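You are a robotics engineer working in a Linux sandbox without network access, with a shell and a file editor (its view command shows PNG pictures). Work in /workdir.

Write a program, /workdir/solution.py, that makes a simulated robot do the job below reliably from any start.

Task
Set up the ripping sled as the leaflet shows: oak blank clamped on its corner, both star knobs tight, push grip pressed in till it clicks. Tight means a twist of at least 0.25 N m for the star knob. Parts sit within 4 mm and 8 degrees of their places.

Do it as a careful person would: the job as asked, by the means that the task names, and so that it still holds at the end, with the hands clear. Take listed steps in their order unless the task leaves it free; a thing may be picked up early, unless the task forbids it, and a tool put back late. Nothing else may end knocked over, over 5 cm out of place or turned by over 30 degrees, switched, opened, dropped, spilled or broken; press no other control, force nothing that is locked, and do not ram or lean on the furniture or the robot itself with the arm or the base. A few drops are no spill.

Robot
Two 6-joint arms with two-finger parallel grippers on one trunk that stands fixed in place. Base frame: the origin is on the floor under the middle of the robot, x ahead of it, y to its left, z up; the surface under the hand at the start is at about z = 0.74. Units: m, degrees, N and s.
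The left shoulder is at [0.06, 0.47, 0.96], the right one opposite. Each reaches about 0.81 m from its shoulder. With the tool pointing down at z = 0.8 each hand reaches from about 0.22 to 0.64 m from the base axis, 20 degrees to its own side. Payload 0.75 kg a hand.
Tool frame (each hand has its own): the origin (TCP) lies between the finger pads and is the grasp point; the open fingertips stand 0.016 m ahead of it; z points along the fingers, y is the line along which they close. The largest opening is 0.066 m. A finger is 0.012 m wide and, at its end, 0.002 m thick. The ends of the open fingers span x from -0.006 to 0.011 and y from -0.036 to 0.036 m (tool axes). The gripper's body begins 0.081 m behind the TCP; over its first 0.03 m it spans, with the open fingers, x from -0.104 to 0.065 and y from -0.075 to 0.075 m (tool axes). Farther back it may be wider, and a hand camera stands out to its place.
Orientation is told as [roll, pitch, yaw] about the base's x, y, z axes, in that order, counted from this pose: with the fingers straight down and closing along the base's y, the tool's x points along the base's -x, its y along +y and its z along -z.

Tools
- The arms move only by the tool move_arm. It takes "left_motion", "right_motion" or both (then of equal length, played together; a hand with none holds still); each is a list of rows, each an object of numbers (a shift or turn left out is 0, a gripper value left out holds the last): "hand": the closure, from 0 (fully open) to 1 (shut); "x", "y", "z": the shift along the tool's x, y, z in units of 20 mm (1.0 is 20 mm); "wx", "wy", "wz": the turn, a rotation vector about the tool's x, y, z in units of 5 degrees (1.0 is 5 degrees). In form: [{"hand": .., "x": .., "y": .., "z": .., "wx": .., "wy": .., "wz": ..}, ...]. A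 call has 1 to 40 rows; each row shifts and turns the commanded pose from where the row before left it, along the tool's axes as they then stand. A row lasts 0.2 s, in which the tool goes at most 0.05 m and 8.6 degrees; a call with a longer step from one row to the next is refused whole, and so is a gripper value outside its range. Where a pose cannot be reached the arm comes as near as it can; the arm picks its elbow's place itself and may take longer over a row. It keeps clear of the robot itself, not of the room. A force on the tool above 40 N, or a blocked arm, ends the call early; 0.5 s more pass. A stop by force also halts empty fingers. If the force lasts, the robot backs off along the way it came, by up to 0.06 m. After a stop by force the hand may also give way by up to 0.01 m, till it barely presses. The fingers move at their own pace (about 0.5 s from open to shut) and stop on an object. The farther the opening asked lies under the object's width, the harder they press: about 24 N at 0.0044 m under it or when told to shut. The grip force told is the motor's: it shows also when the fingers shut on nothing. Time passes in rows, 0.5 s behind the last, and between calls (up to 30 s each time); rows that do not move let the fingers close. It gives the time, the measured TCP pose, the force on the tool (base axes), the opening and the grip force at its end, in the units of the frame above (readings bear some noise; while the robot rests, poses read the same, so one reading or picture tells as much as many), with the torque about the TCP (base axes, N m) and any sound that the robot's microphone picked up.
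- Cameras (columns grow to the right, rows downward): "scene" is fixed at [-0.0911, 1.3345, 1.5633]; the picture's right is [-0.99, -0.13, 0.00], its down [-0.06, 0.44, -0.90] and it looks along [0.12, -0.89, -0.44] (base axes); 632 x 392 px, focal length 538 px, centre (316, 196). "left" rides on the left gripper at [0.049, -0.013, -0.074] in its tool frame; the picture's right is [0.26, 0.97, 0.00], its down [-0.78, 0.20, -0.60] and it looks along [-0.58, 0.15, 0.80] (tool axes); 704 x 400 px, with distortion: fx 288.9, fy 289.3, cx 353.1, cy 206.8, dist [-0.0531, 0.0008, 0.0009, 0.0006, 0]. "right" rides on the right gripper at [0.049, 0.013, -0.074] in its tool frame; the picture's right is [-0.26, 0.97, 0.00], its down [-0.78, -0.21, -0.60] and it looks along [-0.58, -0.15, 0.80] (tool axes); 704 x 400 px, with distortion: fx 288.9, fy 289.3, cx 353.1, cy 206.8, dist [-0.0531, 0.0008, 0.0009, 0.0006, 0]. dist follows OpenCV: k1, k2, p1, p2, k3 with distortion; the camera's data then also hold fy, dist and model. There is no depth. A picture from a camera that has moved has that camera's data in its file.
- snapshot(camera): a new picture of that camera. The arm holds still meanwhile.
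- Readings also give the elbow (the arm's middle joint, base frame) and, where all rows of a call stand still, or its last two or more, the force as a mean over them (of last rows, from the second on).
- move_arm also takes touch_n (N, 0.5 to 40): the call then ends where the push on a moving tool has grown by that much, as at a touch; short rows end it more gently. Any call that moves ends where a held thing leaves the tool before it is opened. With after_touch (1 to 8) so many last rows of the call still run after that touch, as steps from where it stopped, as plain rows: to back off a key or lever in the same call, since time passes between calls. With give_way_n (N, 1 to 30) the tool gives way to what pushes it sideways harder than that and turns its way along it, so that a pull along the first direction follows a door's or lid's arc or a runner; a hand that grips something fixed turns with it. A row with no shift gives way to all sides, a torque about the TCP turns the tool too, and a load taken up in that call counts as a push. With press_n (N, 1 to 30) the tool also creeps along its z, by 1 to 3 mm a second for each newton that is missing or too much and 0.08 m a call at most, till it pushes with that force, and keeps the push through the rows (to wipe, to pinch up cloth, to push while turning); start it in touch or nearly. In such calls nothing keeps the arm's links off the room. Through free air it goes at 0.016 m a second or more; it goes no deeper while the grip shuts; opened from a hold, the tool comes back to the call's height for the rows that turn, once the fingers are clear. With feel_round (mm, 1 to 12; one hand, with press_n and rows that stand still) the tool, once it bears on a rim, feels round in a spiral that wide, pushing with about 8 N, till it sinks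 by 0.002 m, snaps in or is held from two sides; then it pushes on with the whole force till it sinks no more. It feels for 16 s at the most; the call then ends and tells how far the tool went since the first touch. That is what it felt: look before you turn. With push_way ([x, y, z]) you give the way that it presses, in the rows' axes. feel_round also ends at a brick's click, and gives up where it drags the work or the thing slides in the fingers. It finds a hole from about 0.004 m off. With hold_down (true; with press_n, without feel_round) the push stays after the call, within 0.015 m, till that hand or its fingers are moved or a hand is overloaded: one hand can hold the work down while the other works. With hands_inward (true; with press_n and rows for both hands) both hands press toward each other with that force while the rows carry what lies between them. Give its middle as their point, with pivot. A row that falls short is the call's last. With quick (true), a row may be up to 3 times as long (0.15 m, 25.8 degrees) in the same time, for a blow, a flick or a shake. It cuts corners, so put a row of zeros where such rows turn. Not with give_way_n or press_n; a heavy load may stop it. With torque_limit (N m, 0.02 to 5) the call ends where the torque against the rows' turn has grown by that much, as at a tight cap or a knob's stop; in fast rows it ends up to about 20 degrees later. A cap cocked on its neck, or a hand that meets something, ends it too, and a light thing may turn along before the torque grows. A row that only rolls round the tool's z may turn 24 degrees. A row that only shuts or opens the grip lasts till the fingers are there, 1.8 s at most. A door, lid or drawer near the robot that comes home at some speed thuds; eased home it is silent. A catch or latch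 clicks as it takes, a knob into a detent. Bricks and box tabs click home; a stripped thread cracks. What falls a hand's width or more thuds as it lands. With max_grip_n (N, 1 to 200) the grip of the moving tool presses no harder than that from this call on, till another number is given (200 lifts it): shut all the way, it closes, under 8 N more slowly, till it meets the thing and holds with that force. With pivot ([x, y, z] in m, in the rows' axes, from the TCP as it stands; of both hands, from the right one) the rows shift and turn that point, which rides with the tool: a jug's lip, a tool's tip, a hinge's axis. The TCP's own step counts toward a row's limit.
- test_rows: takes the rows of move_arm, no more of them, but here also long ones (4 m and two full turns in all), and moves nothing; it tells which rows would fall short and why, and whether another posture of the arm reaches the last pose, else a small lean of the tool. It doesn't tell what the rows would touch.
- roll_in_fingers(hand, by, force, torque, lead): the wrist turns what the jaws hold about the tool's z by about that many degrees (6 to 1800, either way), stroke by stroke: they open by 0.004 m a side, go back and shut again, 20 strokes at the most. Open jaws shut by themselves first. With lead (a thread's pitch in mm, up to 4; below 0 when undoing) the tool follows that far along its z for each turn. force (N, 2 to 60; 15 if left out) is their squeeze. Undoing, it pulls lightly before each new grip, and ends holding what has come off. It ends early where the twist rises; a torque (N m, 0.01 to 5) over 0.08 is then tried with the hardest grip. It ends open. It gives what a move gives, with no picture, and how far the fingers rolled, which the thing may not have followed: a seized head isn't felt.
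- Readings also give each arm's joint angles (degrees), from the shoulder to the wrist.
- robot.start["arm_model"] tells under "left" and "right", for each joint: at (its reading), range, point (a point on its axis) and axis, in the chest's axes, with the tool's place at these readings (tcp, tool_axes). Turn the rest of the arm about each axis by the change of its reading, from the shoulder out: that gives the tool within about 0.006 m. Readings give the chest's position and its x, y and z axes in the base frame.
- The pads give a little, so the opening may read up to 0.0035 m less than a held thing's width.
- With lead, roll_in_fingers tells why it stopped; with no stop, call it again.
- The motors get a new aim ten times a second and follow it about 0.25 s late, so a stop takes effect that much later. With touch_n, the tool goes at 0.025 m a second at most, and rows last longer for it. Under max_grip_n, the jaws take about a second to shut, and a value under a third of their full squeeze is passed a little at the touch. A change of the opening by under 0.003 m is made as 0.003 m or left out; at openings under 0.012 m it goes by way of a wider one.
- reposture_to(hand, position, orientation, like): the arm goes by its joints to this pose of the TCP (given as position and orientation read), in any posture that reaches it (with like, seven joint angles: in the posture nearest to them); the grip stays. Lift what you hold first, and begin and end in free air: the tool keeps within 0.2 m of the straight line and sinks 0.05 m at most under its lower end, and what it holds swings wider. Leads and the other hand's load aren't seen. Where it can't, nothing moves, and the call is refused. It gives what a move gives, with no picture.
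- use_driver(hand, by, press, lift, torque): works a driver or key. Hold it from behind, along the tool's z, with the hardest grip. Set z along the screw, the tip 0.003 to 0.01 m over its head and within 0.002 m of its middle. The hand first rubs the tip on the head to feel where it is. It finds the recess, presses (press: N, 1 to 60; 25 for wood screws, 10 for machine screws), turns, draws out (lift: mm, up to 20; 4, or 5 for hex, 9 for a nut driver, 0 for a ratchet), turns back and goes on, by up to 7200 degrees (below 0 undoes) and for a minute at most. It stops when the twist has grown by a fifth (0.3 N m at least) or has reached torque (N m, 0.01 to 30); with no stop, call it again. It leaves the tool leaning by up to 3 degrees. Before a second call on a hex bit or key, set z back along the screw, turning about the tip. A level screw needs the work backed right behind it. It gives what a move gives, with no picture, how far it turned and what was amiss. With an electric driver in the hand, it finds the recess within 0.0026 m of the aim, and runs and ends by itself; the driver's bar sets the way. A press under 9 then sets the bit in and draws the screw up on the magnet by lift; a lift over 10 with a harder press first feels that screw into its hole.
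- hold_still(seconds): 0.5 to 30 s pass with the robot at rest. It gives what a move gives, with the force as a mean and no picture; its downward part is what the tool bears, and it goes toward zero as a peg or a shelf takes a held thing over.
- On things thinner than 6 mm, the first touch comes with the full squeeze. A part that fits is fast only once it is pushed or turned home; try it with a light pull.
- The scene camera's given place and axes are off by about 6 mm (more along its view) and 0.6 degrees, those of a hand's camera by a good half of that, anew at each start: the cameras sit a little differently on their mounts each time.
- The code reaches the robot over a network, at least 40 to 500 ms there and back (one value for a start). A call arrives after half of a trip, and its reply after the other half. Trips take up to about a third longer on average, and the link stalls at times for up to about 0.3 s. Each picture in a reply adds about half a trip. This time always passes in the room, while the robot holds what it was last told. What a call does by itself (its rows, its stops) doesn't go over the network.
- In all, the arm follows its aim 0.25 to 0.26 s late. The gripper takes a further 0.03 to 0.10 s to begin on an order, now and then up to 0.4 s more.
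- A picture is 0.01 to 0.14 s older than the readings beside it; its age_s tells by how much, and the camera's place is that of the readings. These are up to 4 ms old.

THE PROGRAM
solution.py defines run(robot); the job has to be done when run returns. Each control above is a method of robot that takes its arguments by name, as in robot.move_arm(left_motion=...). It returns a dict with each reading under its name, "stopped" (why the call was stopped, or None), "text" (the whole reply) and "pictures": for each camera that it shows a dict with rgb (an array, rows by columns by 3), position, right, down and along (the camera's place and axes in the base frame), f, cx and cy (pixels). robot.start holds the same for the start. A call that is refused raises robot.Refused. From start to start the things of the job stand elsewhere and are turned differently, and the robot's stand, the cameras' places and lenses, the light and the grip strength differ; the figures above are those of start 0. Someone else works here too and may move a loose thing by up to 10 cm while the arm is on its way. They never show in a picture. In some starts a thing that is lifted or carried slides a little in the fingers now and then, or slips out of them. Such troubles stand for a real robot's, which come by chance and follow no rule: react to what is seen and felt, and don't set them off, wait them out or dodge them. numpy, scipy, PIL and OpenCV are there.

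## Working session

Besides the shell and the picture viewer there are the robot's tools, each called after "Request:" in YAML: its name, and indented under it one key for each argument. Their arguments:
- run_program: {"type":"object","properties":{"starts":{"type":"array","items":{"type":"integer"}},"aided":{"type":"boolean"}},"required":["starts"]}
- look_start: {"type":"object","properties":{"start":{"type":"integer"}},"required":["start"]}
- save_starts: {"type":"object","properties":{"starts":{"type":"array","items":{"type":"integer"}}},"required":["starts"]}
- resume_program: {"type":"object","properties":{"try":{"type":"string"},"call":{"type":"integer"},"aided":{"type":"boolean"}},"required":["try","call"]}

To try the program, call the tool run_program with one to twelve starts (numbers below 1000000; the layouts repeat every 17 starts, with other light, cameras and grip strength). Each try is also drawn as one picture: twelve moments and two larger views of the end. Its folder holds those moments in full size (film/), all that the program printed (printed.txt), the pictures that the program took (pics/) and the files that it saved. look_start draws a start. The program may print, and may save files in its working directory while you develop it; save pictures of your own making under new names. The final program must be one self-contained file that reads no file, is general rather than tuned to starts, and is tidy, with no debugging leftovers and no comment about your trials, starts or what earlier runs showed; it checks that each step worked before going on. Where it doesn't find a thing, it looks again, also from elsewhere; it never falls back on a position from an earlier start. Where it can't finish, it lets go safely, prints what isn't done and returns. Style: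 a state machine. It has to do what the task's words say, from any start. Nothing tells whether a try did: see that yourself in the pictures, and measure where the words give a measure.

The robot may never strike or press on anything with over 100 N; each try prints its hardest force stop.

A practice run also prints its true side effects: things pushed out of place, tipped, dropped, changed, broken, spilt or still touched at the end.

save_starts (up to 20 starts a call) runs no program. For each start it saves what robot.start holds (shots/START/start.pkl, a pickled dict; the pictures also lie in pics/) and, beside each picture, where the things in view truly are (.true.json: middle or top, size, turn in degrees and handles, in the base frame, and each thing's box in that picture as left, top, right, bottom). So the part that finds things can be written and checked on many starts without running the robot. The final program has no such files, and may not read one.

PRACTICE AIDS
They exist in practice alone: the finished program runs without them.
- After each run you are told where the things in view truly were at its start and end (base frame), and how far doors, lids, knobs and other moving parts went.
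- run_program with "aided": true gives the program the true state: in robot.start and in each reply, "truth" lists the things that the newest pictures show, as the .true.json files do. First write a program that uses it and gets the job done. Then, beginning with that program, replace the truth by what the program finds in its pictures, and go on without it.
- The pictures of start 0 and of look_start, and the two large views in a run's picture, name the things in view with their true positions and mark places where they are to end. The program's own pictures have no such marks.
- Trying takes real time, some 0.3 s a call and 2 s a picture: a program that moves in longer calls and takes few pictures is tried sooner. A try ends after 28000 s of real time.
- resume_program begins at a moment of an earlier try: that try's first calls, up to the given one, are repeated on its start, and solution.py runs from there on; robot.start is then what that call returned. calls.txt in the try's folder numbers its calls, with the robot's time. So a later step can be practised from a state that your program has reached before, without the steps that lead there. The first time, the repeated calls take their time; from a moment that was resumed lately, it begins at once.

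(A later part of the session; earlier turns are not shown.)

```bash
cd /workdir; cat src/l_job.py src/z_dev.py
```

```text
from k_hands import *


# ---------------------------------------------------------------- the job

def pair(kind, x, y, z, depth, **more):
    return [Seat(kind, x, side * y, z, depth, **more) for side in (1, -1)]


def leaflet():
    """The leaflet's steps in their order, each with its seats."""
    return [pair(VEE, -32, 70, -8, 8), pair(STOP, -32, 129, -14, 14), [Seat(GRIP, 38, 0, -12.8, 13)],
            pair(POST, 44, 70, -13, 13), [Seat(BLANK, -32, 0, 29, 30, roll=45)], pair(BAR, 10, 70, 50, 26),
            pair(WASHER, 10, 70, 66, 10, ease=4), pair(KNOB, 10, 70, 68, 9, ease=7, sweep=4)]


# Where to aim beside a seat's middle, try after try, in millimetres.
ROSETTE = mm((0, 0), (0, 0), (1.5, 0), (-1.5, 0), (0, 1.5), (0, -1.5))


class Job:
    """The state machine. Each state is a method that gives the next one."""

    MOST_TROUBLES = 10
    MOST_STATES = 900

    def __init__(self, robot):
        self.rig, self.steps = Hands(robot), leaflet()
        self.foreman = Foreman(self.rig, self.steps)
        self.plan, self.seat, self.trouble, self.missed = Plan(), None, None, None
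        self.troubles = self.doubts = self.tries = self.searches = 0

    def run(self, state):
        for _ in range(self.MOST_STATES):
            say(state.__name__.upper(), "t", round(LOG.get("clock", 0)))  #dev
            keep(self, state)  #dev
            try:
                state = state()
            except Trouble as trouble:
                say("TROUBLE", trouble)  #dev
                self.trouble, self.troubles = trouble, self.troubles + 1
                state = self.recover if self.troubles <= self.MOST_TROUBLES else None
            if state is None:
                break
        self.finish()

    def open_seats(self):
        return next(filter(None, ([seat for seat in step if not seat.done] for step in self.steps)), [])

    def survey(self):
        """Finds the sled, sets the arms by it, and finds the parts and what else stands on the table."""
        sights = self.rig.calibrate()
        self.rig.take_stock(sights)
        self.rig.map_table(sights)
        return self.choose

    def choose(self):
        """Settles what is to be done next."""
        seats, foreman = self.open_seats(), self.foreman
        if not seats:
            return None
        self.seat, self.tries = next((seat for seat in seats if seat.thing), seats[0]), 0
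        if self.seat.thing:
            return self.click if self.seat.kind is GRIP else self.screw
        if self.missed or not foreman.loose(self.seat.kind):
            return self.seek
        self.plan = foreman.rescue() or foreman.deliver(seats) or foreman.unblock(self.seat.kind)
        if self.plan is None:
            self.plan = Plan()
            raise Lost(foreman.loose(self.seat.kind)[0])
        tell_plan(self.plan)  #dev
        return self.fetch

    def seek(self):
        """Looks for a part that is missing."""
        kind, spot = self.missed or (self.seat.kind, None)
        self.missed, self.searches = None, self.searches + 1
        if not self.rig.seek(kind, spot, self.searches - 1):
            raise Trouble(f"a {kind.name} isn't to be found")
        return self.choose

    def fetch(self):
        """Takes the part up."""
        plan = self.plan
        self.foreman.shunned.append(plan.thing.pose @ plan.hold.grasp)
        if self.rig.take(plan.thing, plan.hold, self.doubts > 1):
            self.doubts = 0
            return self.carry
        self.foreman.shunned.pop()
        self.doubts += 1
        return self.choose

    def carry(self):
        """Brings the part over its goal; plans anew if it has slid in the fingers or the sled has moved."""
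        rig, plan = self.rig, self.plan
        thing, hold, sled = plan.thing, plan.hold, rig.sled.pose
        sight = rig.hover(thing, hold, shift(z=plan.seat.depth if plan.seat else 0) @ plan.target)
        if plan.seat:
            if rig.fix(sight, 21) is None and self.tries:
                rig.regain(hold.arm)
            plan.target = rig.sled.pose @ inv(sled) @ plan.target
        slid = gap(hold.shut, inv(thing.local))
        if norm(slid[3:]) > 7 * DEG or norm(slid[:3]) > 5 * MM or norm(gap(sled, rig.sled.pose)[:2]) > 8 * MM:
            hold.grasp = hold.shut = inv(thing.local)
            hold.cost = 0.0
            seats = next(step for step in self.steps if step[0].kind is thing.kind)
            planner = self.foreman.planner(thing)
            other = planner.way([hold], plan.seat) if plan.seat else planner.indirect([hold], seats[0])
            if other.hold:
                self.plan = other
                tell_plan(self.plan)  #dev
                return self.carry
        return self.insert if plan.seat else self.set_down

    def set_down(self):
        """Puts the part on the table, to be taken anew."""
        self.rig.set_down(self.plan.thing, self.plan.hold, self.plan.target)
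        return self.choose

    def insert(self):
        """Puts the part into its seat and lets go of it."""
        rig, plan = self.rig, self.plan
        thing, hold, self.seat = plan.thing, plan.hold, plan.seat
        self.seated, aside = inv(rig.sled.pose) @ plan.target, ROSETTE[self.tries % len(ROSETTE)]
        self.tries, rig.link.heard = self.tries + 1, ""
        if thing.kind is KNOB:
            rig.lower(thing, rig.line_up(thing, hold, self.seated, plan.seat.depth + 2.5 * MM, aside), 2 * MM)
            return self.thread
        if not rig.insert(thing, hold, plan.seat, self.seated, aside) and not rig.link.heard:
            if self.tries > len(ROSETTE):
                raise Trouble(f"the {thing.kind.name} doesn't go in")
            hold.arm.sync()
            hold.arm.glide(shift(z=0.02) @ hold.arm.pose(), 0.008)
            plan.target = rig.sled.pose @ self.seated
            return self.carry
        thing.place(thing.pose, rig.gauge)
        rig.withdraw(hold)
        return self.check

    def check(self):
        """Looks whether the part sits in its seat; if it doesn't, it counts as loose again."""
        rig, plan = self.rig, self.plan
        clicked = plan.thing.kind is GRIP and bool(rig.link.heard)
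        if not rig.is_seated(plan.hold.arm, plan.thing, self.seated) and not clicked:
            raise Trouble(f"the {plan.thing.kind.name} isn't in its seat")
        self.seat.thing = plan.thing
        return self.click if plan.thing.kind is GRIP and not clicked else self.tick

    def tick(self):
        """Ticks the seat off."""
        say("DONE", self.seat.kind.name)  #dev
        self.seat.done, self.foreman.shunned = True, []
        self.troubles = self.searches = 0
        return self.choose

    def click(self):
        """Presses the push grip in till it clicks."""
        if not self.rig.push_home(self.seat.thing, self.seat):
            raise Trouble("the push grip hasn't clicked")
        return self.tick

    def thread(self):
        """Starts the knob on its thread, with a light push."""
        rig, plan = self.rig, self.plan
        thing, hold = plan.thing, plan.hold
        point = apply(thing.local, mm(0, 0, 18))
        hold.arm.bear(3, point)
        self.turned = rig.orbit(hold.arm, point, 60 * DEG, 0.01, 3)
        thing.place(thing.pose, rig.gauge)
        self.seat.thing, self.stroke = thing, None
        rig.withdraw(hold)
        return self.screw

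    def screw(self):
        """Gives the knob one stroke."""
        rig, seat = self.rig, self.seat
        if self.stroke is None:
            self.stroke = self.foreman.planner(seat.thing).stroke(seat)
            say("STROKE", self.stroke[0].arm.side, self.stroke[1] / DEG, float(self.stroke[0].cost), "tilt", math.degrees(math.acos(-self.stroke[0].grasp[2, 2])))  #dev
        hold, angle = self.stroke
        height = max(seat.ease - PITCH * self.turned / (2 * math.pi), 0)
        pose = rig.sled.pose @ seat.pose
        point = rig.regrip(seat.thing, hold, frame(pose[:3, :3], [*seat.thing.pose[:2, 3], pose[2, 3] + height]))
        hold.arm.bear(2, point)
        went = rig.orbit(hold.arm, point, angle, 0.02, 2, torque_limit=0.2)
        self.turned += went
        say("   turned", self.turned / DEG)  #dev
        rig.release(hold)
        if self.turned > 10 * 2 * math.pi:
            return None
        return self.tighten if went < angle - 4 * DEG else self.screw

    def tighten(self):
        """Turns the knob on till it is tight."""
        rig, seat = self.rig, self.seat
        hold, angle = self.stroke
        point = rig.regrip(seat.thing, hold, seat.thing.pose)
        hold.arm.bear(8, point)
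        twists = []
        for _ in range(14):
            self.turned += rig.orbit(hold.arm, point, 3.5 * DEG, 0.005, 8)
            twists.append(rig.twist(hold.arm))
            if min(twists[-3:]) > 0.6:
                break
        rig.release(hold)
        if max(twists) < 0.4:
            return self.screw
        rig.leave(hold.arm)
        sights = rig.view(hold.arm, seat.thing, hold.arm.pose()[:3, :3])
        rig.fix(sights[0], 21)
        rig.spot_knob(seat.thing, sights, rig.sled.pose @ seat.pose, 3)
        return self.tick

    def recover(self):
        """Gets the hands free after a trouble, and forgets a thing that was lost."""
        rig, trouble = self.rig, self.trouble
        if rig.sled is None or len(rig.things) == 1:
            return self.survey
        lost = trouble.thing if isinstance(trouble, Lost) else None
        for arm in rig.arms:
            arm.sync()
            load = rig.load(arm)
            if load and (load is lost or arm.width < 4 * MM):
                lost = load
            elif load:
                arm.glide(shift(z=0.03) @ arm.pose(), 0.008)
                self.plan.hold.grasp, self.plan.hold.cost = inv(load.local), 0.0
                plan = self.foreman.planner(load).indirect([self.plan.hold], self.seat if self.seat.kind is load.kind else
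                                                           next(step[0] for step in self.steps if step[0].kind is load.kind))
                self.plan, self.tries = plan if plan.hold else self.plan, 0
                return self.carry
            elif arm.hand > 0.9 and arm.width > 4 * MM:
                arm.grip(min(arm.width + 12 * MM, OPEN))
        if lost in rig.things:
            self.missed = lost.kind, lost.middle
            rig.things.remove(lost)
            for step in self.steps:
                for seat in step:
                    seat.thing = None if seat.thing is lost else seat.thing
        rig.leave(None)
        return self.choose

    def finish(self):
        """Lets go of all, takes the hands away, and tells what isn't done."""
        rig = self.rig
        try:
            for arm in rig.arms:
                if rig.load(arm):
                    rig.lower(rig.load(arm), shift(z=rig.table), 0)
                    rig.load(arm).place(rig.load(arm).pose)
                if arm.hand > 0.9:
                    arm.grip(min(arm.width + 12 * MM, OPEN))
            rig.leave(None)
            for arm in rig.arms:
                rig.park(arm)
        except Trouble as trouble:
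            print("The hands couldn't be taken away:", trouble)
        undone = [seat.kind.name for step in self.steps for seat in step if not seat.done]
        print(f"Not done: {', '.join(undone)} ({self.trouble})" if undone else "The sled is set up.")


def run(robot):
    return debug(robot)  #dev
    job = Job(robot)
    job.run(job.survey)
import pickle, io, time, traceback, os  #dev
ALL = {kind.name: kind for kind in KINDS + [SLED]}  #dev
RESUME = None  #dev
class Saver(pickle.Pickler):  #dev
    def persistent_id(self, o):  #dev
        if isinstance(o, Kind): return o.name  #dev
        if isinstance(o, (Space, Trouble, Sight)): return "none"  #dev
        if isinstance(o, dict) and "pictures" in o: return "reply"  #dev
        if o is LOG["robot"]: return "robot"  #dev
        if o is LOG.get("clutter") or o is LOG.get("bare"): return "clutter" if o is LOG["clutter"] else "bare"  #dev
class Loader(pickle.Unpickler):  #dev
    def persistent_load(self, name): return ALL.get(name) or LOG.get(name)  #dev
    def find_class(self, module, name): return globals()[name] if name in globals() and name[0].isupper() else super().find_class(module, name)  #dev
def flat(o):  #dev
    return type(o).__name__, o.__dict__  #dev
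def rebuild(name):  #dev
    return globals()[name].__new__(globals()[name])  #dev
def keep(job, state):  #dev
    import sys, types  #dev
    module = sys.modules.setdefault(Job.__module__, types.ModuleType(Job.__module__)); module.__dict__.update({k: v for k, v in globals().items() if isinstance(v, type)})  #dev
    LOG["clutter"], LOG["bare"] = job.rig.clutter, job.rig.bare  #dev
    f = io.BytesIO(); Saver(f).dump(job); LOG.setdefault("keeps", {})[LOG["count"]] = (state.__name__, f.getvalue())  #dev
def tell_plan(plan):  #dev
    tilt = lambda T: round(math.degrees(math.acos(min(1, -T[2, 2]))))  #dev
    say("PLAN", plan.thing.kind.name, plan.thing.middle / MM, plan.hold.arm.side, "tilt", tilt(plan.thing.pose @ plan.hold.grasp), ">" if plan.seat else "~", tilt(plan.target @ plan.hold.grasp), "pad", apply(plan.hold.grasp, PAD) / MM, "cost", float(plan.cost), "to", plan.target[:3, 3] / MM)  #dev
def debug(robot):  #dev
    LOG["robot"], LOG["reply"] = robot, robot.start; t0 = time.process_time()  #dev
    if not RESUME:  #dev
        job = Job(robot); state = job.survey  #dev
    else:  #dev
        old = pickle.load(open(f"/workdir/runs/{RESUME[0]}/log.pkl", "rb")); LOG.update(clutter=old["clutter"], bare=old["bare"], count=RESUME[1])  #dev
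        name, data = old["keeps"][RESUME[1]]; job = Loader(io.BytesIO(data)).load(); job.rig.remap(); state = getattr(job, RESUME[2] if len(RESUME) > 2 else name)  #dev
    try:  #dev
        job.run(state)  #dev
    except Exception:  #dev
        say("CRASH", traceback.format_exc())  #dev
    finally:  #dev
        say("END cpu", round(time.process_time() - t0), "t", round(LOG.get("clock", 0)))  #dev
        del LOG["robot"], LOG["reply"]; pickle.dump(LOG, open("log.pkl", "wb")); open("log.txt", "w").write("\n".join(LOG["text"]) + "\n")  #dev
        print("\n".join(line[:150] for line in LOG["text"] if any(w in line for w in ("TROUBLE", "END", "NOT IN", "REFUSED")) ) + "".join(line[-700:] for line in LOG["text"] if "CRASH" in line))  #dev
```

```bash
cd /workdir; cat src/i_plan.py
```

```text
from h_find import *


# ---------------------------------------------------------------- grasps and plans

SLACK = 8 * MM
GAZE = unit([-0.55, 0, 1])
CORNERS = np.vstack([skin(spans, 1000) for spans in GRIPPER_BOXES]) * MM


class Seat:
    """A part's place on the sled, the part in it, if any, and whether all is done there.

    depth: how far down the part goes into it; ease: the height at which the hand lets go; sweep: through how many
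    of the part's equal turns the hand has to turn it after that.
    """

    def __init__(self, kind, x, y, z, depth, ease=2, sweep=0, roll=0):
        self.kind, self.depth, self.ease, self.sweep = kind, depth * MM, ease * MM, sweep
        self.pose = frame(rot_y(roll * DEG), mm(x, y, z))
        self.thing, self.done = None, False


class Hold:
    """A grasp of one arm: the tool's pose in the part's frame, the part's width there, and the cost so far."""

    def __init__(self, arm, kind, grasp, width, cost):
        self.arm, self.kind, self.grasp, self.width, self.cost = arm, kind, grasp, width, cost
        self.shut, self.least = grasp, width
        self.widest = np.abs(apply(inv(grasp), kind.cloud)[:, 1]).max() < width / 2 + 2 * MM or kind is BAR

    def way_out(self, tools):
        """The way that the open hand leaves the part: straight up where the part lets it, else along the fingers."""
        return np.where(self.widest & (np.abs(tools[..., 2:3, 1]) < 0.3), UP, -tools[..., :3, 2])


def between_fingers(points, width):
    """Whether the fingers, shut to this width, and the palm keep clear of these points in the tool's frame."""
    x, y, z = points.T / MM
    x0, x1, flare = (np.interp(-z, -FINGER_SECTIONS[:, 0], column) for column in FINGER_SECTIONS[:, 1:4].T)
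    return z.min() > -60 and not ((z < 16) & (x > x0) & (x < x1) & (np.abs(y) > width / MM / 2 + flare + 0.8)).any()


@functools.lru_cache(None)
def grasps(kind):
    """The grasps all round each of the kind's pinches, with their widths and demerits."""
    found = []
    for point, axis, width, demerit in kind.pinches:
        across = {"x": rot_z(90 * DEG), "y": np.eye(3), "z": rot_x(90 * DEG)}[axis]
        for flip, angle in itertools.product(circle(2), circle(60)):
            R = across @ rot_y(angle) @ DOWN @ rot_z(flip)
            grasp = frame(R, mm(*point) - R @ PAD)
            if (between_fingers(apply(inv(grasp), kind.cloud), width * MM)
                    and all(np.abs(kind.alike @ grasp - other).max((1, 2)).min() > 5e-4 for other, _, _ in found)):
                found.append((grasp, width * MM, demerit))
    return found


def strain(hold, space, tools, rise, rough=False):
    """How awkward it is to take up or set down a part with the tool at these poses; infinite where it won't do.

    The part goes straight up or down by rise. A rough reckoning heeds the table but not what stands on it.
    """
    flat = tools.reshape(-1, 4, 4)
    cost = np.full(len(flat), np.inf)
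    at = np.flatnonzero(flat[:, 2, 2] < -0.42)
    tips = np.vstack(on_fingers(FINGER_SKIN[FINGER_SKIN[:, 2] == 16], hold.width + SLACK))
    low = np.minimum((flat[at, 2, :3] @ tips.T).min(1), (flat[at, 2, :3] @ CORNERS.T).min(1) - BODY_MARGIN)
    at = at[low + flat[at, 2, 3] > space.table + 0.8 * MM]
    if not len(at):
        return cost.reshape(tools.shape[:-2])
    ways = np.repeat(flat[at][None], 3, 0)
    ways[1, :, :3, 3] += 0.035 * hold.way_out(flat[at])
    ways[2, :, 2, 3] += rise
    q, spare = hold.arm.joints(ways)
    spare, room = spare.min(0), hold.arm.room(q).min(0)
    ok = (spare > 5 * MM) & (room > 10 * DEG) & (np.ptp(q, axis=0).max(-1) < 1)
    at, ways = at[ok], ways[:, ok]
    cost[at] = (4 * np.maximum(1 - spare[ok] / 0.025, 0) ** 2 + 3 * np.maximum(1 - room[ok] / (28 * DEG), 0) ** 2
                + (np.arccos(-flat[at, 2, 2].clip(-1, 1)) / (32 * DEG)) ** 2 + np.maximum(0.8 + flat[at, 2, :3] @ GAZE, 0))
    if len(at) and not rough:
        steps = [ways[0] + share * (ways[k] - ways[0]) for k, share in ((0, 0), (1, 0.3), (1, 0.7), (2, 0.3), (2, 1))]
        clear = space.gripper(np.array(steps), hold.width + SLACK).min(0)
        cost[at] += np.where(clear > 0.7 * MM, 5 * np.maximum(1 - clear / (7 * MM), 0) ** 2, np.inf)
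    return cost.reshape(tools.shape[:-2])


def throughout(costs, count):
    """For each entry along the last axis, the worst of it and the next so many, going round."""
    return np.max([np.roll(costs, -k, -1) for k in range(count + 1)], 0)


class Plan:
    """A part, its hold, the pose at which to let go of it, the seat there if any, and the cost of the whole way."""

    def __init__(self, thing=None, hold=None, target=None, seat=None, cost=np.inf):
        self.thing, self.hold, self.target, self.seat, self.cost = thing, hold, target, seat, cost


def cheapest(plans):
    return min(plans, key=lambda plan: plan.cost, default=Plan())


class Planner:
    """Plans a part's way to a seat: at once if one hand can do it, else by a stop on the way."""

    LIFT = 0.045

    def __init__(self, arms, space, sled, thing):
        self.arms, self.space, self.sled, self.thing, self.kind = arms, space, sled, thing, thing.kind

    def reach(self, hold, poses, seat=None, rough=False):
        """For each pose of the part: the hold's cost with the strain there, and the best of the equal turns."""
        turns = self.kind.as_good[::-1]
        costs = strain(hold, self.space, poses[:, None] @ turns @ hold.grasp,
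                       seat.depth - seat.ease + 0.02 if seat else self.LIFT, rough)
        costs = throughout(costs, seat.sweep if seat else 0)
        return hold.cost + costs.min(1), turns[costs.argmin(1)]

    def over(self, seat):
        return shift(z=seat.ease) @ self.sled @ seat.pose

    def holds(self, seat=None, shunned=()):
        """All ways to take the part where it is, or to hold it in a seat; those like one that failed cost more."""
        pose, found = self.over(seat) if seat else self.thing.pose, []
        for arm in self.arms:
            for grasp, width, demerit in grasps(self.kind):
                (cost,), (turn,) = self.reach(Hold(arm, self.kind, grasp, width, demerit), pose[None], seat)
                if cost < np.inf:
                    found.append(Hold(arm, self.kind, turn @ grasp, width, cost))
        if not found and not seat:
            found = self.skewed()
        for hold, failed in itertools.product(found, shunned):
            hold.cost += 2.0 * (norm(gap(pose @ hold.grasp, failed) / [1, 1, 1, 30, 30, 30]) < 0.012)
        return sorted(found, key=lambda hold: hold.cost)

    def skewed(self):
        """Ways to take a part that is hard to reach with the fingers askew to its faces."""
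        pose, found = self.thing.pose, []
        for grasp, width, demerit in grasps(self.kind):
            tools = pose @ self.kind.alike @ grasp
            for tool in tools[(tools[:, 2, 2] < -0.5) & (np.abs(tools[:, 2, 1]) < 0.13)]:
                pad, level = shift(*apply(tool, PAD)), unit(np.cross(tool[:3, 1], UP))
                for yaw, lean in itertools.product(np.radians([-32, -22, -11, 0, 11, 22, 32]), np.radians([-10, 0, 10])):
                    askew = pad @ frame(rot_z(yaw) @ rot(lean * level)) @ inv(pad) @ tool
                    across = apply(inv(askew) @ pose, self.kind.cloud)
                    wide = max(2 * np.abs(across[np.abs(across[:, 0] - TIP_X) < 7 * MM, 1]).max(initial=0), width)
                    for arm in self.arms:
                        hold = Hold(arm, self.kind, inv(pose) @ askew, wide, demerit + 6 * abs(yaw) + 12 * abs(lean))
                        hold.widest, hold.shut, hold.least = True, inv(pose) @ tool, width
                        hold.cost += strain(hold, self.space, askew, self.LIFT)
                        if hold.cost < np.inf and wide < OPEN - SLACK:
                            found.append(hold)
        return found

    def direct(self, holds, seat):
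        best = Plan()
        for hold in holds:
            if hold.cost < best.cost:
                (cost,), (turn,) = self.reach(hold, self.over(seat)[None], seat)
                if cost < best.cost:
                    best = Plan(self.thing, hold, self.sled @ seat.pose @ turn, seat, cost)
        return best

    def stops(self):
        """The poses in which the part could be set down on free spots of the table, and their demerits."""
        cells = tuple(np.argwhere(self.space.open[::10, ::10] > 0.016).T * 10)
        spots = np.array([shift(x, y, self.space.table) for x, y in zip(Space.X[cells], Space.Y[cells])]).reshape(-1, 1, 4, 4)
        poses, demerits = [], []
        for number, way in enumerate(self.kind.rests[:1 if self.kind in (WASHER, KNOB) else 3]):
            upright = abs(way[2, 2]) > 0.99
            yaws = [0] if upright and len(self.kind.as_good) >= 24 else circle(24)[:24 // (self.kind.turns if upright else 1)]
            turned = np.array([frame(rot_z(yaw)) @ shift(*-apply(way, self.kind.middle)[:2]) @ way for yaw in yaws])
            placed = (spots @ turned).reshape(-1, 4, 4)
            room = self.space.room(placed, self.kind.cloud[::9])
            poses.append(placed[room > 10 * MM])
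            demerits.append(3 * np.maximum(1 - room[room > 10 * MM] / 0.035, 0) + 2 * number
                            + (4 if self.kind in (POST, WASHER) else 0))
        return np.vstack(poses), np.concatenate(demerits)

    def indirect(self, holds, seat):
        """The best way by a stop on the table; failing that, a stop that eases the way."""
        ends, (poses, demerits) = self.holds(seat)[:24], self.stops()
        if not holds or not len(poses):
            return Plan()
        detour = 25 + 8 * np.array([self.kind.lying(pose) for pose in poses]) + 40 * np.max(
            [np.linalg.norm(poses[:, :3, 3] - arm.shoulder, axis=1) for arm in self.arms], 0)

        def costs(chosen, rough):
            down = [self.reach(hold, poses[chosen], rough=rough) for hold in holds[:24]]
            onward = [self.reach(hold, poses[chosen], rough=rough)[0] for hold in ends]
            return np.array([cost for cost, _ in down]) + np.min(onward + [detour[chosen]], 0) + demerits[chosen] + 2, down

        order, best = np.argsort(costs(np.arange(len(poses)), True)[0].min(0)), Plan()
        for chosen in (order[:30], order[30:200:5], order[200:2000:50]):
            if len(chosen) and best.cost > 15:
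                total, down = costs(chosen, False)
                h, k = np.unravel_index(total.argmin(), total.shape)
                best = cheapest([best, Plan(self.thing, holds[h], poses[chosen[k]] @ down[h][1][k], None, total[h, k])])
        return best

    def way(self, holds, seat):
        plan = self.direct(holds, seat)
        return plan if plan.cost < 7 else cheapest([plan, self.indirect(holds, seat)])

    def stroke(self, seat):
        """The hold with which to start the best clockwise stroke round a knob in its seat, and the stroke's angle."""
        pose, turns = self.sled @ seat.pose, np.array([frame(rot_z(-a)) for a in circle(36)])
        strokes = []
        for arm in self.arms:
            for grasp, width, _ in grasps(self.kind):
                costs = strain(Hold(arm, self.kind, grasp, width, 0), self.space, pose @ turns @ grasp, 0.02)
                for count in (4, 6, 9, 12, 15, 18, 24):
                    worst = throughout(costs, count) + 40 / count
                    strokes.append((Hold(arm, self.kind, turns[worst.argmin()] @ grasp, width, worst.min()), count * 10 * DEG))
        return min(strokes, key=lambda stroke: stroke[0].cost)


class Foreman:
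    """Settles which part is moved next, and where to."""

    def __init__(self, rig, steps):
        self.rig, self.steps = rig, steps
        self.shunned, self.prospects = [], {}

    def loose(self, kind):
        seated = [seat.thing for step in self.steps for seat in step]
        return [thing for thing in self.rig.things if thing.kind is kind and thing not in seated]

    def planner(self, thing, gone=(), ghosts=()):
        """A planner for a thing, as if some things were gone and some seats were filled."""
        sled = self.rig.sled.pose
        space = self.rig.chart([thing, *gone], [(seat.kind.shape, sled @ seat.pose) for seat in ghosts])
        return Planner(self.rig.arms, space, sled, thing)

    def before(self, step):
        return [seat for earlier in self.steps[:self.steps.index(step)] for seat in earlier if not seat.thing]

    def rescue(self):
        """A plan to move a later part now, if the parts that come before it would put it out of reach."""
        for step in self.steps:
            ghosts = self.before(step)
            for thing in self.loose(step[0].kind) if ghosts else ():
                if thing not in self.prospects:
                    gone = [other for seat in ghosts for other in self.loose(seat.kind)]
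                    holds = self.planner(thing, gone, ghosts + step[:2 * len(step) - 2]).holds()
                    self.prospects[thing] = holds[0].cost if holds else np.inf
                holds = self.planner(thing).holds(shunned=self.shunned) if self.prospects[thing] > 8 else []
                if holds and holds[0].cost < self.prospects[thing] - 3:
                    planner = self.planner(thing, ghosts=ghosts)
                    plan = cheapest(planner.indirect(holds, seat) for seat in step)
                    if plan.cost < 20 + self.prospects[thing]:
                        say("rescue", thing.kind.name, float(self.prospects[thing]), float(holds[0].cost))  #dev
                        del self.prospects[thing]
                        return plan
        return None

    def deliver(self, seats):
        """The plan that best gets a loose part on its way to one of these seats, with an eye to its twin."""
        plans = {}
        for thing in self.loose(seats[0].kind):
            planner = self.planner(thing)
            holds = planner.holds(shunned=self.shunned)
            plans.update({(thing, seat): (planner, holds, planner.direct(holds, seat)) for seat in seats})

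        def cost(pair):
            rest = sum(min(plans[other][2].cost, 12) for other in plans if not set(other) & set(pair))
            far = norm(pair[0].middle - apply(self.rig.sled.pose, pair[1].pose[:3, 3]))
            return min(plans[pair][2].cost, 12) + 0.99 * rest + 0.01 * far

        for thing, seat in sorted(plans, key=cost):
            planner, holds, _ = plans[thing, seat]
            plan = planner.way(holds, seat)
            if plan.hold:
                return plan
        return None

    def unblock(self, kind):
        """A plan to move a later part that keeps the hands from one of this kind."""
        for thing in self.loose(kind):
            neighbours = [(other, step) for step in self.steps for other in self.loose(step[0].kind) if other is not thing]
            for other, step in sorted(neighbours, key=lambda pair: norm(pair[0].middle - thing.middle))[:5]:
                holds = self.planner(thing, [other]).holds()
                if holds:
                    hand = [(box_shape(200, 200, 3), shift(*(thing.pose @ holds[0].grasp)[:2, 3], self.rig.table))]
                    planner = Planner(self.rig.arms, self.rig.chart([other], hand), self.rig.sled.pose, other)
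                    plan = planner.indirect(self.planner(other).holds(shunned=self.shunned), step[0])
                    if plan.hold:
                        return plan
        return None
```

```bash
cd /workdir; cat src/h_find.py; cat lg.sh show.py
```

```text
from g_space import *


# ---------------------------------------------------------------- finding things

NO_MATCH = Match(np.eye(4), np.zeros((6, 6)), 0.0, 0)


def best(matches):
    return max(matches, key=lambda match: match.merit, default=NO_MATCH)


class Thing:
    """A thing on the table, in a hand, or in its seat on the sled."""

    def __init__(self, kind, pose, carrier=None):
        self.kind = kind
        self.place(pose, carrier)

    def place(self, pose, carrier=None):
        """It is at this pose, and from now on rides with the carrier, if any."""
        self.carrier, self.local = carrier, inv(carrier.pose()) @ pose if carrier else pose

    @property
    def pose(self):
        return self.carrier.pose() @ self.local if self.carrier else self.local

    @property
    def middle(self):
        return apply(self.pose, self.kind.middle)


def bodies(things, but=None):
    return [(thing.kind.shape, thing.pose) for thing in things if thing is not but]


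def likeness(view, tint):
    """How much each pixel has this tint; no tint at all stands for black."""
    colour = view.colour()
    off = np.linalg.norm(colour[..., :2] - np.float32(tint), axis=2) / (0.045 + 0.14 * norm(tint))
    return np.exp(-0.5 * off ** 2) * (1 if any(tint) else np.clip(-colour[..., 2] / 0.25 - 0.4, 0, 1))


def from_above(sight, image, height):
    """The image laid on a level plane, cell by cell; zero where it doesn't reach."""
    x, y = Space.X[::4, ::4], Space.Y[::4, ::4]
    seen = apply(inv(sight.camera), np.stack([x, y, np.full(x.shape, height)], -1))
    covered = (seen[..., 2] > 0.55 * np.hypot(seen[..., 0], seen[..., 1])) & (np.linalg.norm(seen, axis=2) < 0.62)
    at = np.dstack([sight.view.pixels(seen), covered]).astype(np.float32)
    at = cv2.warpAffine(at, np.array([[4.0, 0, 0], [0, 4, 0]]), Space.X.shape[::-1])
    return cv2.remap(image, np.where(at[..., 2:] > 0.999, at[..., :2], np.float32(-9)), None, cv2.INTER_NEAREST)


def colour_seeds(kind, way, sights, floor, taken, count):
    """The places on the table where the pictures show the most of this kind's colour within its footprint."""
    middle, level = apply(way, kind.middle), floor + np.median(apply(way, kind.cloud)[:, 2])
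    total = sum(from_above(sight, np.float32(np.dstack([likeness(sight.view, kind.tint) * sight.view.free,
                                                        sight.view.free])), level) for sight in sights)
    plan = total[..., 0] / (total[..., 1] + 0.4 + len(sights) / 12) * ~taken
    footprint = (apply(way, kind.cloud) - middle)[:, :2]
    half = int(kind.radius / Space.CELL) + 6
    yaws, responses = np.arange(0, 180, 6 if kind.radius > 0.045 else 30) * DEG, []
    for yaw in yaws:
        inside = np.zeros((2 * half + 1,) * 2, np.float32)
        corners = np.rint((footprint @ rot_z(yaw)[:2, :2].T)[:, ::-1] / Space.CELL + half).astype(np.int32)
        cv2.fillConvexPoly(inside, cv2.convexHull(corners), 1)
        around = cv2.dilate(inside, np.ones((9, 9))) - inside
        responses.append(cv2.filter2D(plan, -1, inside / inside.sum() - 0.7 * around / around.sum()))
    best, seeds = np.max(responses, 0), []
    while len(seeds) < count and best.max() > 0.12:
        cell = np.unravel_index(best.argmax(), best.shape)
        spot = (Space.X[cell], Space.Y[cell], floor)
        seeds.append(frame(rot_z(yaws[np.argmax([response[cell] for response in responses])]), spot))
        best[np.hypot(Space.X - spot[0], Space.Y - spot[1]) < max(0.025, kind.radius / 2)] = 0
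    return seeds


def nearest(sights, kind, spot, count):
    """The sights that show the most of a thing at this spot from nearest by."""
    ring = spot + np.c_[polygon(0.7 * kind.radius), np.full(12, 0.01)]
    worth = []
    for sight in sights:
        seen = apply(inv(sight.camera), ring)
        worth.append((sight.view.shows(sight.view.pixels(seen)) & (seen[:, 2] > 0.03)).mean() / norm(seen.mean(0)))
    return [sights[k] for k in np.argsort(worth)[::-1][:count] if worth[k] > 1.1]


def resting(kind, pose, across, turn, rise, lean):
    """How far a resting thing may be from a pose, in its own axes; millimetres and degrees."""
    change = adjoint(inv(pose) @ shift(*apply(pose, kind.middle)))
    return change @ spread(across, across, rise, lean, lean, turn) @ change.T


def squared(kind, pose, table):
    """The nearest pose in which a thing rests squarely on the table, the rail or the sled; None if it is far from any."""
    way = kind.rests[kind.lying(pose)]
    ups = (way @ kind.alike)[:, 2, :3] @ pose[:3, :3].T
    up, middle = ups[ups[:, 2].argmax()], apply(pose, kind.middle)
    heights = table + apply(way, kind.middle)[2] + mm(0, 12, 21)
    height = heights[np.abs(heights - middle[2]).argmin()]
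    if up[2] < math.cos(9 * DEG) or abs(height - middle[2]) > 4.5 * MM:
        return None
    return frame(rot(np.cross(up, UP)) @ pose[:3, :3], [*middle[:2], height]) @ shift(*-kind.middle)


def lay_over(kind, pose, cov, sights, others, widths=(4, 2.5, 1.5, 1, 0.8)):
    return fit([(sight.view, sight.camera, others) for sight in sights], kind.shape, pose, cov, widths)


def search(kind, way, seed, reach, sights, others, keep=2):
    """Looks for a thing that lies this way within reach of the seed, and gives its best matches."""
    sights = nearest(sights, kind, seed[:3, 3], 6)
    if not sights:
        return []
    if kind.radius > 0.045:
        yaws = [a + half for a in range(-8, 9, 4) for half in (0, 180)[:3 - kind.turns]]
    else:
        upright = abs(way[2, 2]) > 0.99
        yaws = [0] if upright and kind.round else np.arange(0, 360 / (kind.turns if upright else 1), 12)
    steps = np.arange(-reach, reach + MM, 3 * MM)
    shifts = np.array([shift(x, y) for x in steps for y in steps])
    poses, scores = [], []
    for yaw in yaws:
        pose = seed @ frame(rot_z(yaw * DEG)) @ shift(*-apply(way, kind.middle)[:2]) @ way
        poses.append(shifts @ pose)
        scores.append(sum(scan(sight.view, kind.shape, inv(sight.camera) @ pose, inv(pose) @ poses[-1],
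                               5 if norm(sight.camera[:3, 3] - seed[:3, 3]) > 0.22 else 9, 80) for sight in sights[:3]))
    return [lay_over(kind, pose, resting(kind, pose, 4, 6, *((3, 7) if kind.leans else (1, 0.3))), sights, others)
            for pose in peaks(np.concatenate(scores), np.concatenate(poses), keep, 9 * MM)]


def roam(sight, pose, cov, others, reach=42):
    """Looks for the sled within so many millimetres, and some degrees, of a pose."""
    steps, heights = np.linspace(-reach, reach, 15), (-20, 0, 20) if cov[2, 2] > (3 * MM) ** 2 else (0,)
    motions = np.array([frame(rot_z(a * DEG), mm(x, y, z))
                        for a in range(-12, 13, 3) for x in steps for y in steps for z in heights])
    scores = scan(sight.view, SLED.shape, inv(sight.camera) @ pose, motions, 13)
    return best(fit([(sight.view, sight.camera, others)], SLED.shape, pose, cov, (8, 5, 3, 2, 1.2, 0.8, 0.8), pose @ motion)
                for motion in peaks(scores, motions, 4, reach / 5 * MM))


def find_sled(sight, table, cov):
    """The best match for the sled anywhere in a picture."""
    seeds = colour_seeds(SLED, SLED.rests[0], [sight], table, np.zeros(Space.X.shape, bool), 2)
    return best(roam(sight, seed @ frame(rot_z(turn)) @ SLED.rests[0], cov, []) for seed in seeds for turn in circle(2))


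def tinted(kind, pose, sights):
    """How much of this kind's colour the pictures show at a pose."""
    inner = apply(pose, 0.6 * kind.cloud[::5] + 0.4 * kind.middle)
    values = []
    for sight in nearest(sights, kind, apply(pose, kind.middle), 4):
        row, col, shown = sight.view.cell(sight.view.pixels(apply(inv(sight.camera), inner)))
        values += list(likeness(sight.view, kind.tint)[row[shown], col[shown]])
    return np.mean(values) if values else 0.0


def footprints(things, table, margin=0.0):
    heights = np.zeros(Space.X.shape, np.float32)
    for shape, pose in bodies(things):
        Space.stamp(heights, shape, shift(z=-table) @ pose)
    return cv2.distanceTransform(np.uint8(heights < MM), cv2.DIST_L2, 3) * Space.CELL <= margin


def apart(kind, pose, thing):
    """Whether a thing of this kind at this pose is clear of another one's inside."""
    inner = apply(inv(thing.pose) @ pose, 0.5 * (kind.cloud[::4] + kind.middle))
    within = np.any([(inner @ planes[:, :3].T < planes[:, 3]).all(1) for planes, _ in thing.kind.shape.solids], 0)
    return within.mean() < 0.15 and (thing.kind is not kind or norm(apply(pose, kind.middle) - thing.middle) > 0.014)


def seeds_for(kind, ways, sights, table, known, count):
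    """Where to look for things of a kind that lie in one of these ways: each a way, a spot and the reach round it."""
    if kind.tint is None:
        return [(way, thing.pose @ shift(x, 0, 12 * MM - 1.4 * way[2, 3]), 24 * MM)
                for way in ways for thing in known if thing.kind is RAIL for x in mm(-24, 24)]
    taken = footprints(known, table)
    return [(way, seed, 12 * MM) for way in ways
            for seed in colour_seeds(kind, way, sights, table, taken, count + (3 if kind.radius > 0.045 else 11))]


def find(kind, seeds, sights, known, count, least=0.46):
    """Up to so many things of this kind near the seeds that are not among the known ones."""
    others, found = bodies(known), []
    matches = [match for way, seed, reach in seeds for match in search(kind, way, seed, reach, sights, others)]
    for match in sorted(matches, key=lambda match: -match.merit):
        if (len(found) < count and match.merit > least and all(apart(kind, match.pose, thing) for thing in known + found)
                and (kind.tint is None or tinted(kind, match.pose, sights) > (0.4 if any(kind.tint) else 0.15))):
            found.append(Thing(kind, match.pose))
            say("found", kind.name, match.merit, found[-1].middle / MM, "lying", kind.lying(match.pose))  #dev
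    return found


def silhouettes(sight, things):
    """The pixels that these things cover, with a margin."""
    covered = np.zeros(sight.view.free.shape, np.uint8)
    for thing in things:
        seen = apply(inv(sight.camera) @ thing.pose, thing.kind.cloud[::3])
        seen = seen[seen[:, 2] > 0.5 * np.hypot(seen[:, 0], seen[:, 1])]
        if len(seen):
            cv2.fillConvexPoly(covered, cv2.convexHull(np.rint(sight.view.pixels(seen)).astype(np.int32)), 1)
    return cv2.dilate(covered, np.ones((11, 11))) > 0


def carve(sights, table, things):
    """How high things that aren't known reach over each cell, and which cells were seen to be bare table."""
    votes = []
    for sight in sights:
        view = sight.view
        marked = (np.linalg.norm(view.colour()[..., :2], axis=2) > 0.1) | (view.field(3).max(0) > 150)
        telling = (cv2.erode(view.free, np.ones((5, 5))) > 0) & ~silhouettes(sight, things)
        votes.append(np.uint8(np.dstack([marked & telling, ~marked & telling])))
    heights, standing, bare = np.zeros(Space.X.shape, np.float32), True, None
    for height in np.r_[2:40:6, 40:260:15] * MM:
        marks, clears = np.moveaxis(sum(from_above(sight, vote, table + height) for sight, vote in zip(sights, votes)), 2, 0)
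        standing = standing & (marks >= 2) & (marks >= 3.0 * clears)
        heights[standing] = height * 1.25 + MM
        bare = (clears >= 2) & (clears >= 3.0 * marks) if bare is None else bare
    return cv2.dilate(cv2.erode(heights, np.ones((2, 2))), np.ones((3, 3))), bare
#!/bin/bash
# lg.sh RUN a b [grep -v pattern]
awk -v a=$2 -v b=$3 '{n=substr($1,2)+0; if(n>=a&&n<=b) print}' runs/$1/log.txt | grep -Ev "${4:-XXXX}" | sed -E 's/ +/ /g; s/\[ /[/g; s/ \]/]/g' | cut -c1-${W:-170}
"""show.py RUN n1,n2,tag,... [cols] [scale] [crop]"""
from dev import *
from e_parts import *
K={k.name:k for k in KINDS+[SLED]}
log=pickle.load(open('runs/'+sys.argv[1]+'/log.pkl','rb'))
tags=sys.argv[2].split(','); ims=[]; first=min(c['n'] for c in log['calls']+log['pics'])-1
import glob
for d in log['pics']:
    if d['tag'] in tags or str(d['n']) in tags:
        if 'jpg' in d: bgr=cv2.imdecode(d['jpg'],1)
        else:
            import json
            f=min(glob.glob(f"runs/{sys.argv[1]}/pics/*_{d['side']}.json"),key=lambda f:norm(np.array(json.load(open(f))['position'])-d['meta']['position'])); bgr=cv2.imread(f[:-4]+'png')
        v=View(dict(d['meta'],rgb=bgr[...,::-1])); v.free=free_pixels(v,d['seat'],d['w'])
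        im=draw(v,[(K[k].shape,inv(d['cam'])@P) for k,P in d['items']] if 'raw' not in tags else [],float(sys.argv[4]) if len(sys.argv)>4 else 1,.65,eval(sys.argv[5]) if len(sys.argv)>5 else (100,0,604,300))
        cv2.putText(im,f"{d['n']} {d['tag']}",(5,18),0,.6,(0,0,255),2); ims.append(im)
mont(ims,'v/a.png',int(sys.argv[3]) if len(sys.argv)>3 else 3)
```

```bash
cd /workdir; ./lg.sh 020_start9 365 545 "XXXX" | head -150
```

```text
[367] CHECK t 719
[371] roamed 0.69 -> 0.70 121 [2.9 -5.2 -0.2 -0.1 0.1 -0.]
[371] sled 0.69 122 [2.8 -5.1 -0.2 -0.1 0.1 -0.1]
[371] SEATED? blank 0.61 446 [-0.1 0.9 -0.2 -0.8 0.7 -0.6] free 0.74 [0.6 -3.6 -1.3 -0.1 1.6 0.]
[371] TROUBLE the blank isn't in its seat
[371] RECOVER t 726
[373] CHOOSE t 729
[373] PLAN blank [457. -71.4 785.9] right tilt 47 > 45 pad [0. 0. 0.] cost 4.46 to [456.6 -75.1 787.3]
[373] FETCH t 729
[378] askew 0.00 0.75 [-0.5 -0.1 0. -0.2 -0. -0.1]
[378] locate blank 0.75 445 [-0.5 -0.1 0. -0.2 -0. -0.1]
[381] askew 0.00 0.60 [-1. 0.2 1.3 0.1 -1.4 0.]
[381] locate blank 0.60 660 [-1. 0.2 1.3 0.1 -1.4 0.]
[382] settled [0.5 -0.4 0.8] opening 49.90
[383] grip 29.40 of 30.00 tool moved [-0.4 -0.6 0.7 -0.1 0.1 0.3]
[384] CARRY t 749
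[386] behold blank 0.86 205 [-1.6 -0.7 2.1 1.6 -0.3 -0.1] [0.8, 0.8, 0.74, 0.74]
[386] roamed 0.53 -> 0.74 33 [-3. -2.3 -0.2 -0. 0. 0.2]
[386] sled 0.74 33 [-3. -2.3 -0.2 -0. 0. 0.2]
[386] INSERT t 751
[388] behold blank 0.86 202 [-1.4 -0. 0.2 0. 0.2 -0.] [0.8, 0.8, 0.7, 0.76]
[388] sled 0.61 48 [-1.6 -1.3 -0.1 0. -0. -0.1]
[395] lined up [0.2 1.4 0.4]
[396] lower [-0.1 -0.9 25.5] [-0.1 0.4 0. -0.4 0.1 0.3]
[397] lower [0.5 -0.1 22.1] [-0.1 0.7 0.1 -0.2 -0. 0.7]
[398] lower [1. -0.4 17.9] [-0.1 0.7 0. 0. -0.1 0.9]
[399] lower [1.5 -1.1 13.9] [-0.1 0.6 0. 0.1 -0.4 1.]
[401] lower [3.1 0.4 12.7] [0. 1.2 0.6 1. -0.1 0.1]
[403] lower [3.5 1.4 12.6] [-0. 1.2 0.6 0.9 -0.3 0.]
[404] felt: None
[405] felt [4.2 -0.8 12.8]
[407] lower [4.2 1. 11.9] [-0. 1.2 0.6 1. -0.1 -0.3]
[408] behold blank 0.83 191 [1.1 -0. 0.4 -0.2 7.6 0.4] [0.65, 0.68, 0.77, 0.73]
[408] NOT IN [4.8 -0.4 11.6] [5.4 1.9 4.5]
[410] CARRY t 806
[412] behold blank 0.89 206 [-1. 0.1 -1.4 -0.1 0.9 0.1] [0.83, 0.61, 0.85, 0.75]
[412] roamed 0.57 -> 0.69 72 [-13.5 1.5 -0.5 0. 0.1 -0.1]
[412] sled 0.69 72 [-13.5 1.5 -0.5 0. 0.1 -0.1]
[412] PLAN blank [449.7 -77.3 870.] right tilt 43 > 44 pad [0.6 2.3 0.9] cost 2.04 to [438.8 -76.5 787.3]
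[412] CARRY t 807
[414] behold blank 0.87 208 [-0.4 -0. -0. 0. 0. 0.] [0.82, 0.7, 0.82, 0.72]
[414] sled 0.80 28 [-1.9 1. 0. 0. -0. 0.3]
[414] INSERT t 810
[416] behold blank 0.87 206 [-0.6 -0. 0.2 0. 0.1 -0.] [0.81, 0.81, 0.77, 0.63]
[416] sled 0.37 48 [-1.7 0.3 0.6 0.1 -0. 0.]
[423] lined up [0.4 1.2 0.1]
[424] lower [-0.4 1.4 29.2] [0.3 0.7 -0.4 -0.1 0.3 0.1]
[425] lower [-1. 1. 22.6] [0.2 0.4 -0.2 -0.4 -0.3 0.3]
[426] lower [-2.1 1.2 17.] [0.1 0.6 -0.2 -0.5 -0.3 0.4]
[427] lower [-1.7 2.4 14.9] [0. 0.8 -0.2 0.1 -0.3 0.2]
[429] lower [-2.2 3.8 13.8] [-0.1 1.2 0.6 0.5 -0.3 -0.6]
[431] lower [-2.4 4.3 13.1] [-0.1 1.2 0.6 0.7 -0.2 -0.6]
[432] felt: None
[433] felt [-7.4 2.3 6.3]
[434] lower [-8.3 3.6 3.6] [-0.1 0.9 -0.3 -0.5 -0.2 0.5]
[436] lower [-13.4 6.9 -2.6] [-0.4 0.8 0.6 0.1 -0.1 -0.3]
[437] behold blank 0.83 178 [0.2 -0. 0.5 0.1 1.8 -0.1] [0.76, 0.7, 0.63, 0.76]
[437] IN [-13. 6.7 -3.] [1.4 -0.6 -0.7]
[440] CHECK t 867
[444] roamed 0.32 -> 0.30 143 [11.6 1.7 -0.2 0. -0.1 -3.1]
[444] sled 0.32 121 [1.6 -1.8 0.3 0.1 0. -0.6]
[446] roamed 0.29 -> 0.64 326 [21.4 2.5 -0.2 0. 0. 0.2]
[446] sled 0.64 326 [21.4 2.5 -0.2 0. 0. 0.2]
[446] SEATED? blank 0.23 435 [-0.9 2.4 -0.9 -0.4 -0. 0.7] free 0.30 [11.8 -5.3 10. 3.7 0.5 3.6]
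[446] TROUBLE the blank isn't where it was
[446] RECOVER t 879
[448] CHOOSE t 882
[448] SEEK t 882
[455] found blank 0.71 [363. -71. 751.8] lying 0
[455] CHOOSE t 893
[455] PLAN blank [363. -71. 751.8] right tilt 1 > 45 pad [0. 0. 0.] cost 2.16 to [458.6 -74. 787.3]
[455] FETCH t 893
[460] locate blank 0.76 307 [0. -1.3 -0.3 -0.1 -0. -0.3]
[463] locate blank 0.69 525 [0.1 0.1 0.1 -0.1 -0.3 0.]
[470] settled [0.4 -0. 0.2] opening 54.10
[471] grip 29.40 of 30.00 tool moved [-0.2 -0.5 0.3 -0.1 0.1 0.1]
[472] CARRY t 927
[474] behold blank 0.85 205 [-1.1 -0.6 1.2 1.5 -0.4 0.] [0.79, 0.77, 0.79, 0.6]
[474] roamed 0.61 -> 0.67 40 [-3.8 1.1 -0.3 0. 0. -0.]
[474] sled 0.61 34 [-0. 0.8 0.2 0. 0. 0.]
[474] INSERT t 934
[476] behold blank 0.82 133 [-0.6 0.2 1.3 -0.9 -0.6 -0.] [0.74, 0.57, 0.69, 0.72]
[476] sled 0.64 48 [-0.3 -0.3 0.2 0. 0. -0.1]
[480] lined up [-0.5 -0.1 0.3]
[481] lower [-1. 0.9 25.3] [0.2 0.4 -0.3 -0.3 -0.2 0.3]
[482] lower [-1.5 2.3 20.4] [0.1 0.6 -0.2 -0.2 0.2 0.1]
[483] lower [-1.8 1.9 14.2] [0.1 0.4 -0.2 -0.2 -0.2 0.4]
[484] lower [-0.6 2.8 11.5] [0.1 0.8 -0.2 0.5 -0.1 -0.8]
[485] lower [0. 2.3 8.4] [0.2 0.8 -0. -0.6 -0.3 0.5]
[486] lower [0.5 1.9 3.5] [0.3 0.7 0. -0.5 -0.4 0.4]
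[487] lower [1.3 3.6 2.3] [0.2 1. -0.2 0.2 -0.1 -0.3]
[489] lower [1.5 4. 2.1] [-0.1 1.2 0.6 1. -0.3 -0.3]
[490] behold blank 0.90 199 [-0.7 -0.3 0.3 0.8 -2.4 0.3] [0.83, 0.64, 0.69, 0.84]
[490] IN [1.9 4.7 2.2] [-3.3 1.4 -1.1]
[493] CHECK t 965
[497] sled 0.73 124 [-0.6 -0.6 -0.1 -0. 0.1 0.2]
[497] SEATED? blank 0.56 425 [0.1 2.1 0.7 -1.3 0.9 -0.8] free 0.77 [-1.2 -3.5 2.2 -2.4 2. -1.7]
[497] TROUBLE the blank isn't in its seat
[497] RECOVER t 972
[499] CHOOSE t 975
[499] PLAN blank [457.1 -70.7 789.7] left tilt 47 > 46 pad [-0. 0. 0.] cost 4.80 to [457.9 -74.2 787.3]
[499] FETCH t 975
[505] askew 0.00 0.70 [-0.8 0.5 0. 0.7 0.3 0.6]
[505] locate blank 0.70 455 [-0.8 0.5 0. 0.7 0.3 0.6]
[508] askew 0.00 0.60 [-0.1 -0.2 0.4 -0. -1. -0.]
[508] locate blank 0.60 664 [-0.1 -0.2 0.4 -0. -1. -0.]
[513] settled [-0.5 0.5 0.3] opening 53.90
[514] grip 29.40 of 30.00 tool moved [-0.6 0.3 0.5 -0.1 -0. 0.2]
[515] CARRY t 1007
[517] behold blank 0.81 126 [-0.8 -0. -1. 0.3 0.6 -0.3] [0.72, 0.72, 0.72, 0.69]
[517] sled 0.78 39 [0.9 0.6 0. -0. -0. -0.1]
[517] INSERT t 1009
[519] behold blank 0.77 125 [-0.1 -0.1 1.1 0.7 -0.5 -0.3] [0.69, 0.69, 0.67, 0.67]
[519] sled 0.71 36 [-0.8 -0.3 0.2 -0. -0. -0.3]
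[523] lined up [0.3 0.2 -0.9]
[524] lower [0.2 -1.2 28.6] [0.3 0.6 -0.6 0.1 0.4 -0.5]
[525] lower [-1. -0.6 20.5] [0.2 0.4 -0.6 -0.3 -0.2 0.4]
[526] lower [-0.8 -1.5 15.8] [0.2 0.6 -0.7 0.1 0.2 -0.3]
[527] lower [-1.8 -2.9 10.2] [0.2 0.6 -0.6 -0.6 0.1 0.4]
[528] lower [-1.5 -2.8 5.2] [0.1 0.4 -0.3 -0.5 -0.4 0.7]
[530] lower [-1.1 -3.5 2.7] [-0. 1.3 0.7 0.7 0.1 0.3]
[532] lower [-1.4 -4.2 2.4] [-0. 1.3 0.9 0.8 0. 0.1]
[533] behold blank 0.83 127 [0.7 0.4 0.8 0.4 1.9 0.9] [0.74, 0.58, 0.6, 0.69]
[533] IN [-0.5 -3.7 2.1] [-1.5 0.2 -0.7]
[536] CHECK t 1042
[540] sled 0.82 225 [0.7 -0.1 1.3 -0. 0. -0.1]
[540] SEATED? blank 0.53 449 [1.5 0.8 1.4 -0.7 0.6 0.9] free 0.72 [-0.4 3.9 2.9 -2.5 3.3 -0.6]
[540] TROUBLE the blank isn't in its seat
[540] RECOVER t 1048
[542] CHOOSE t 1051
[542] PLAN blank [456.9 -78.2 789.6] right tilt 49 > 45 pad [0. 0. 0.] cost 4.84 to [458.6 -74.3 787.3]
[542] FETCH t 1051
```

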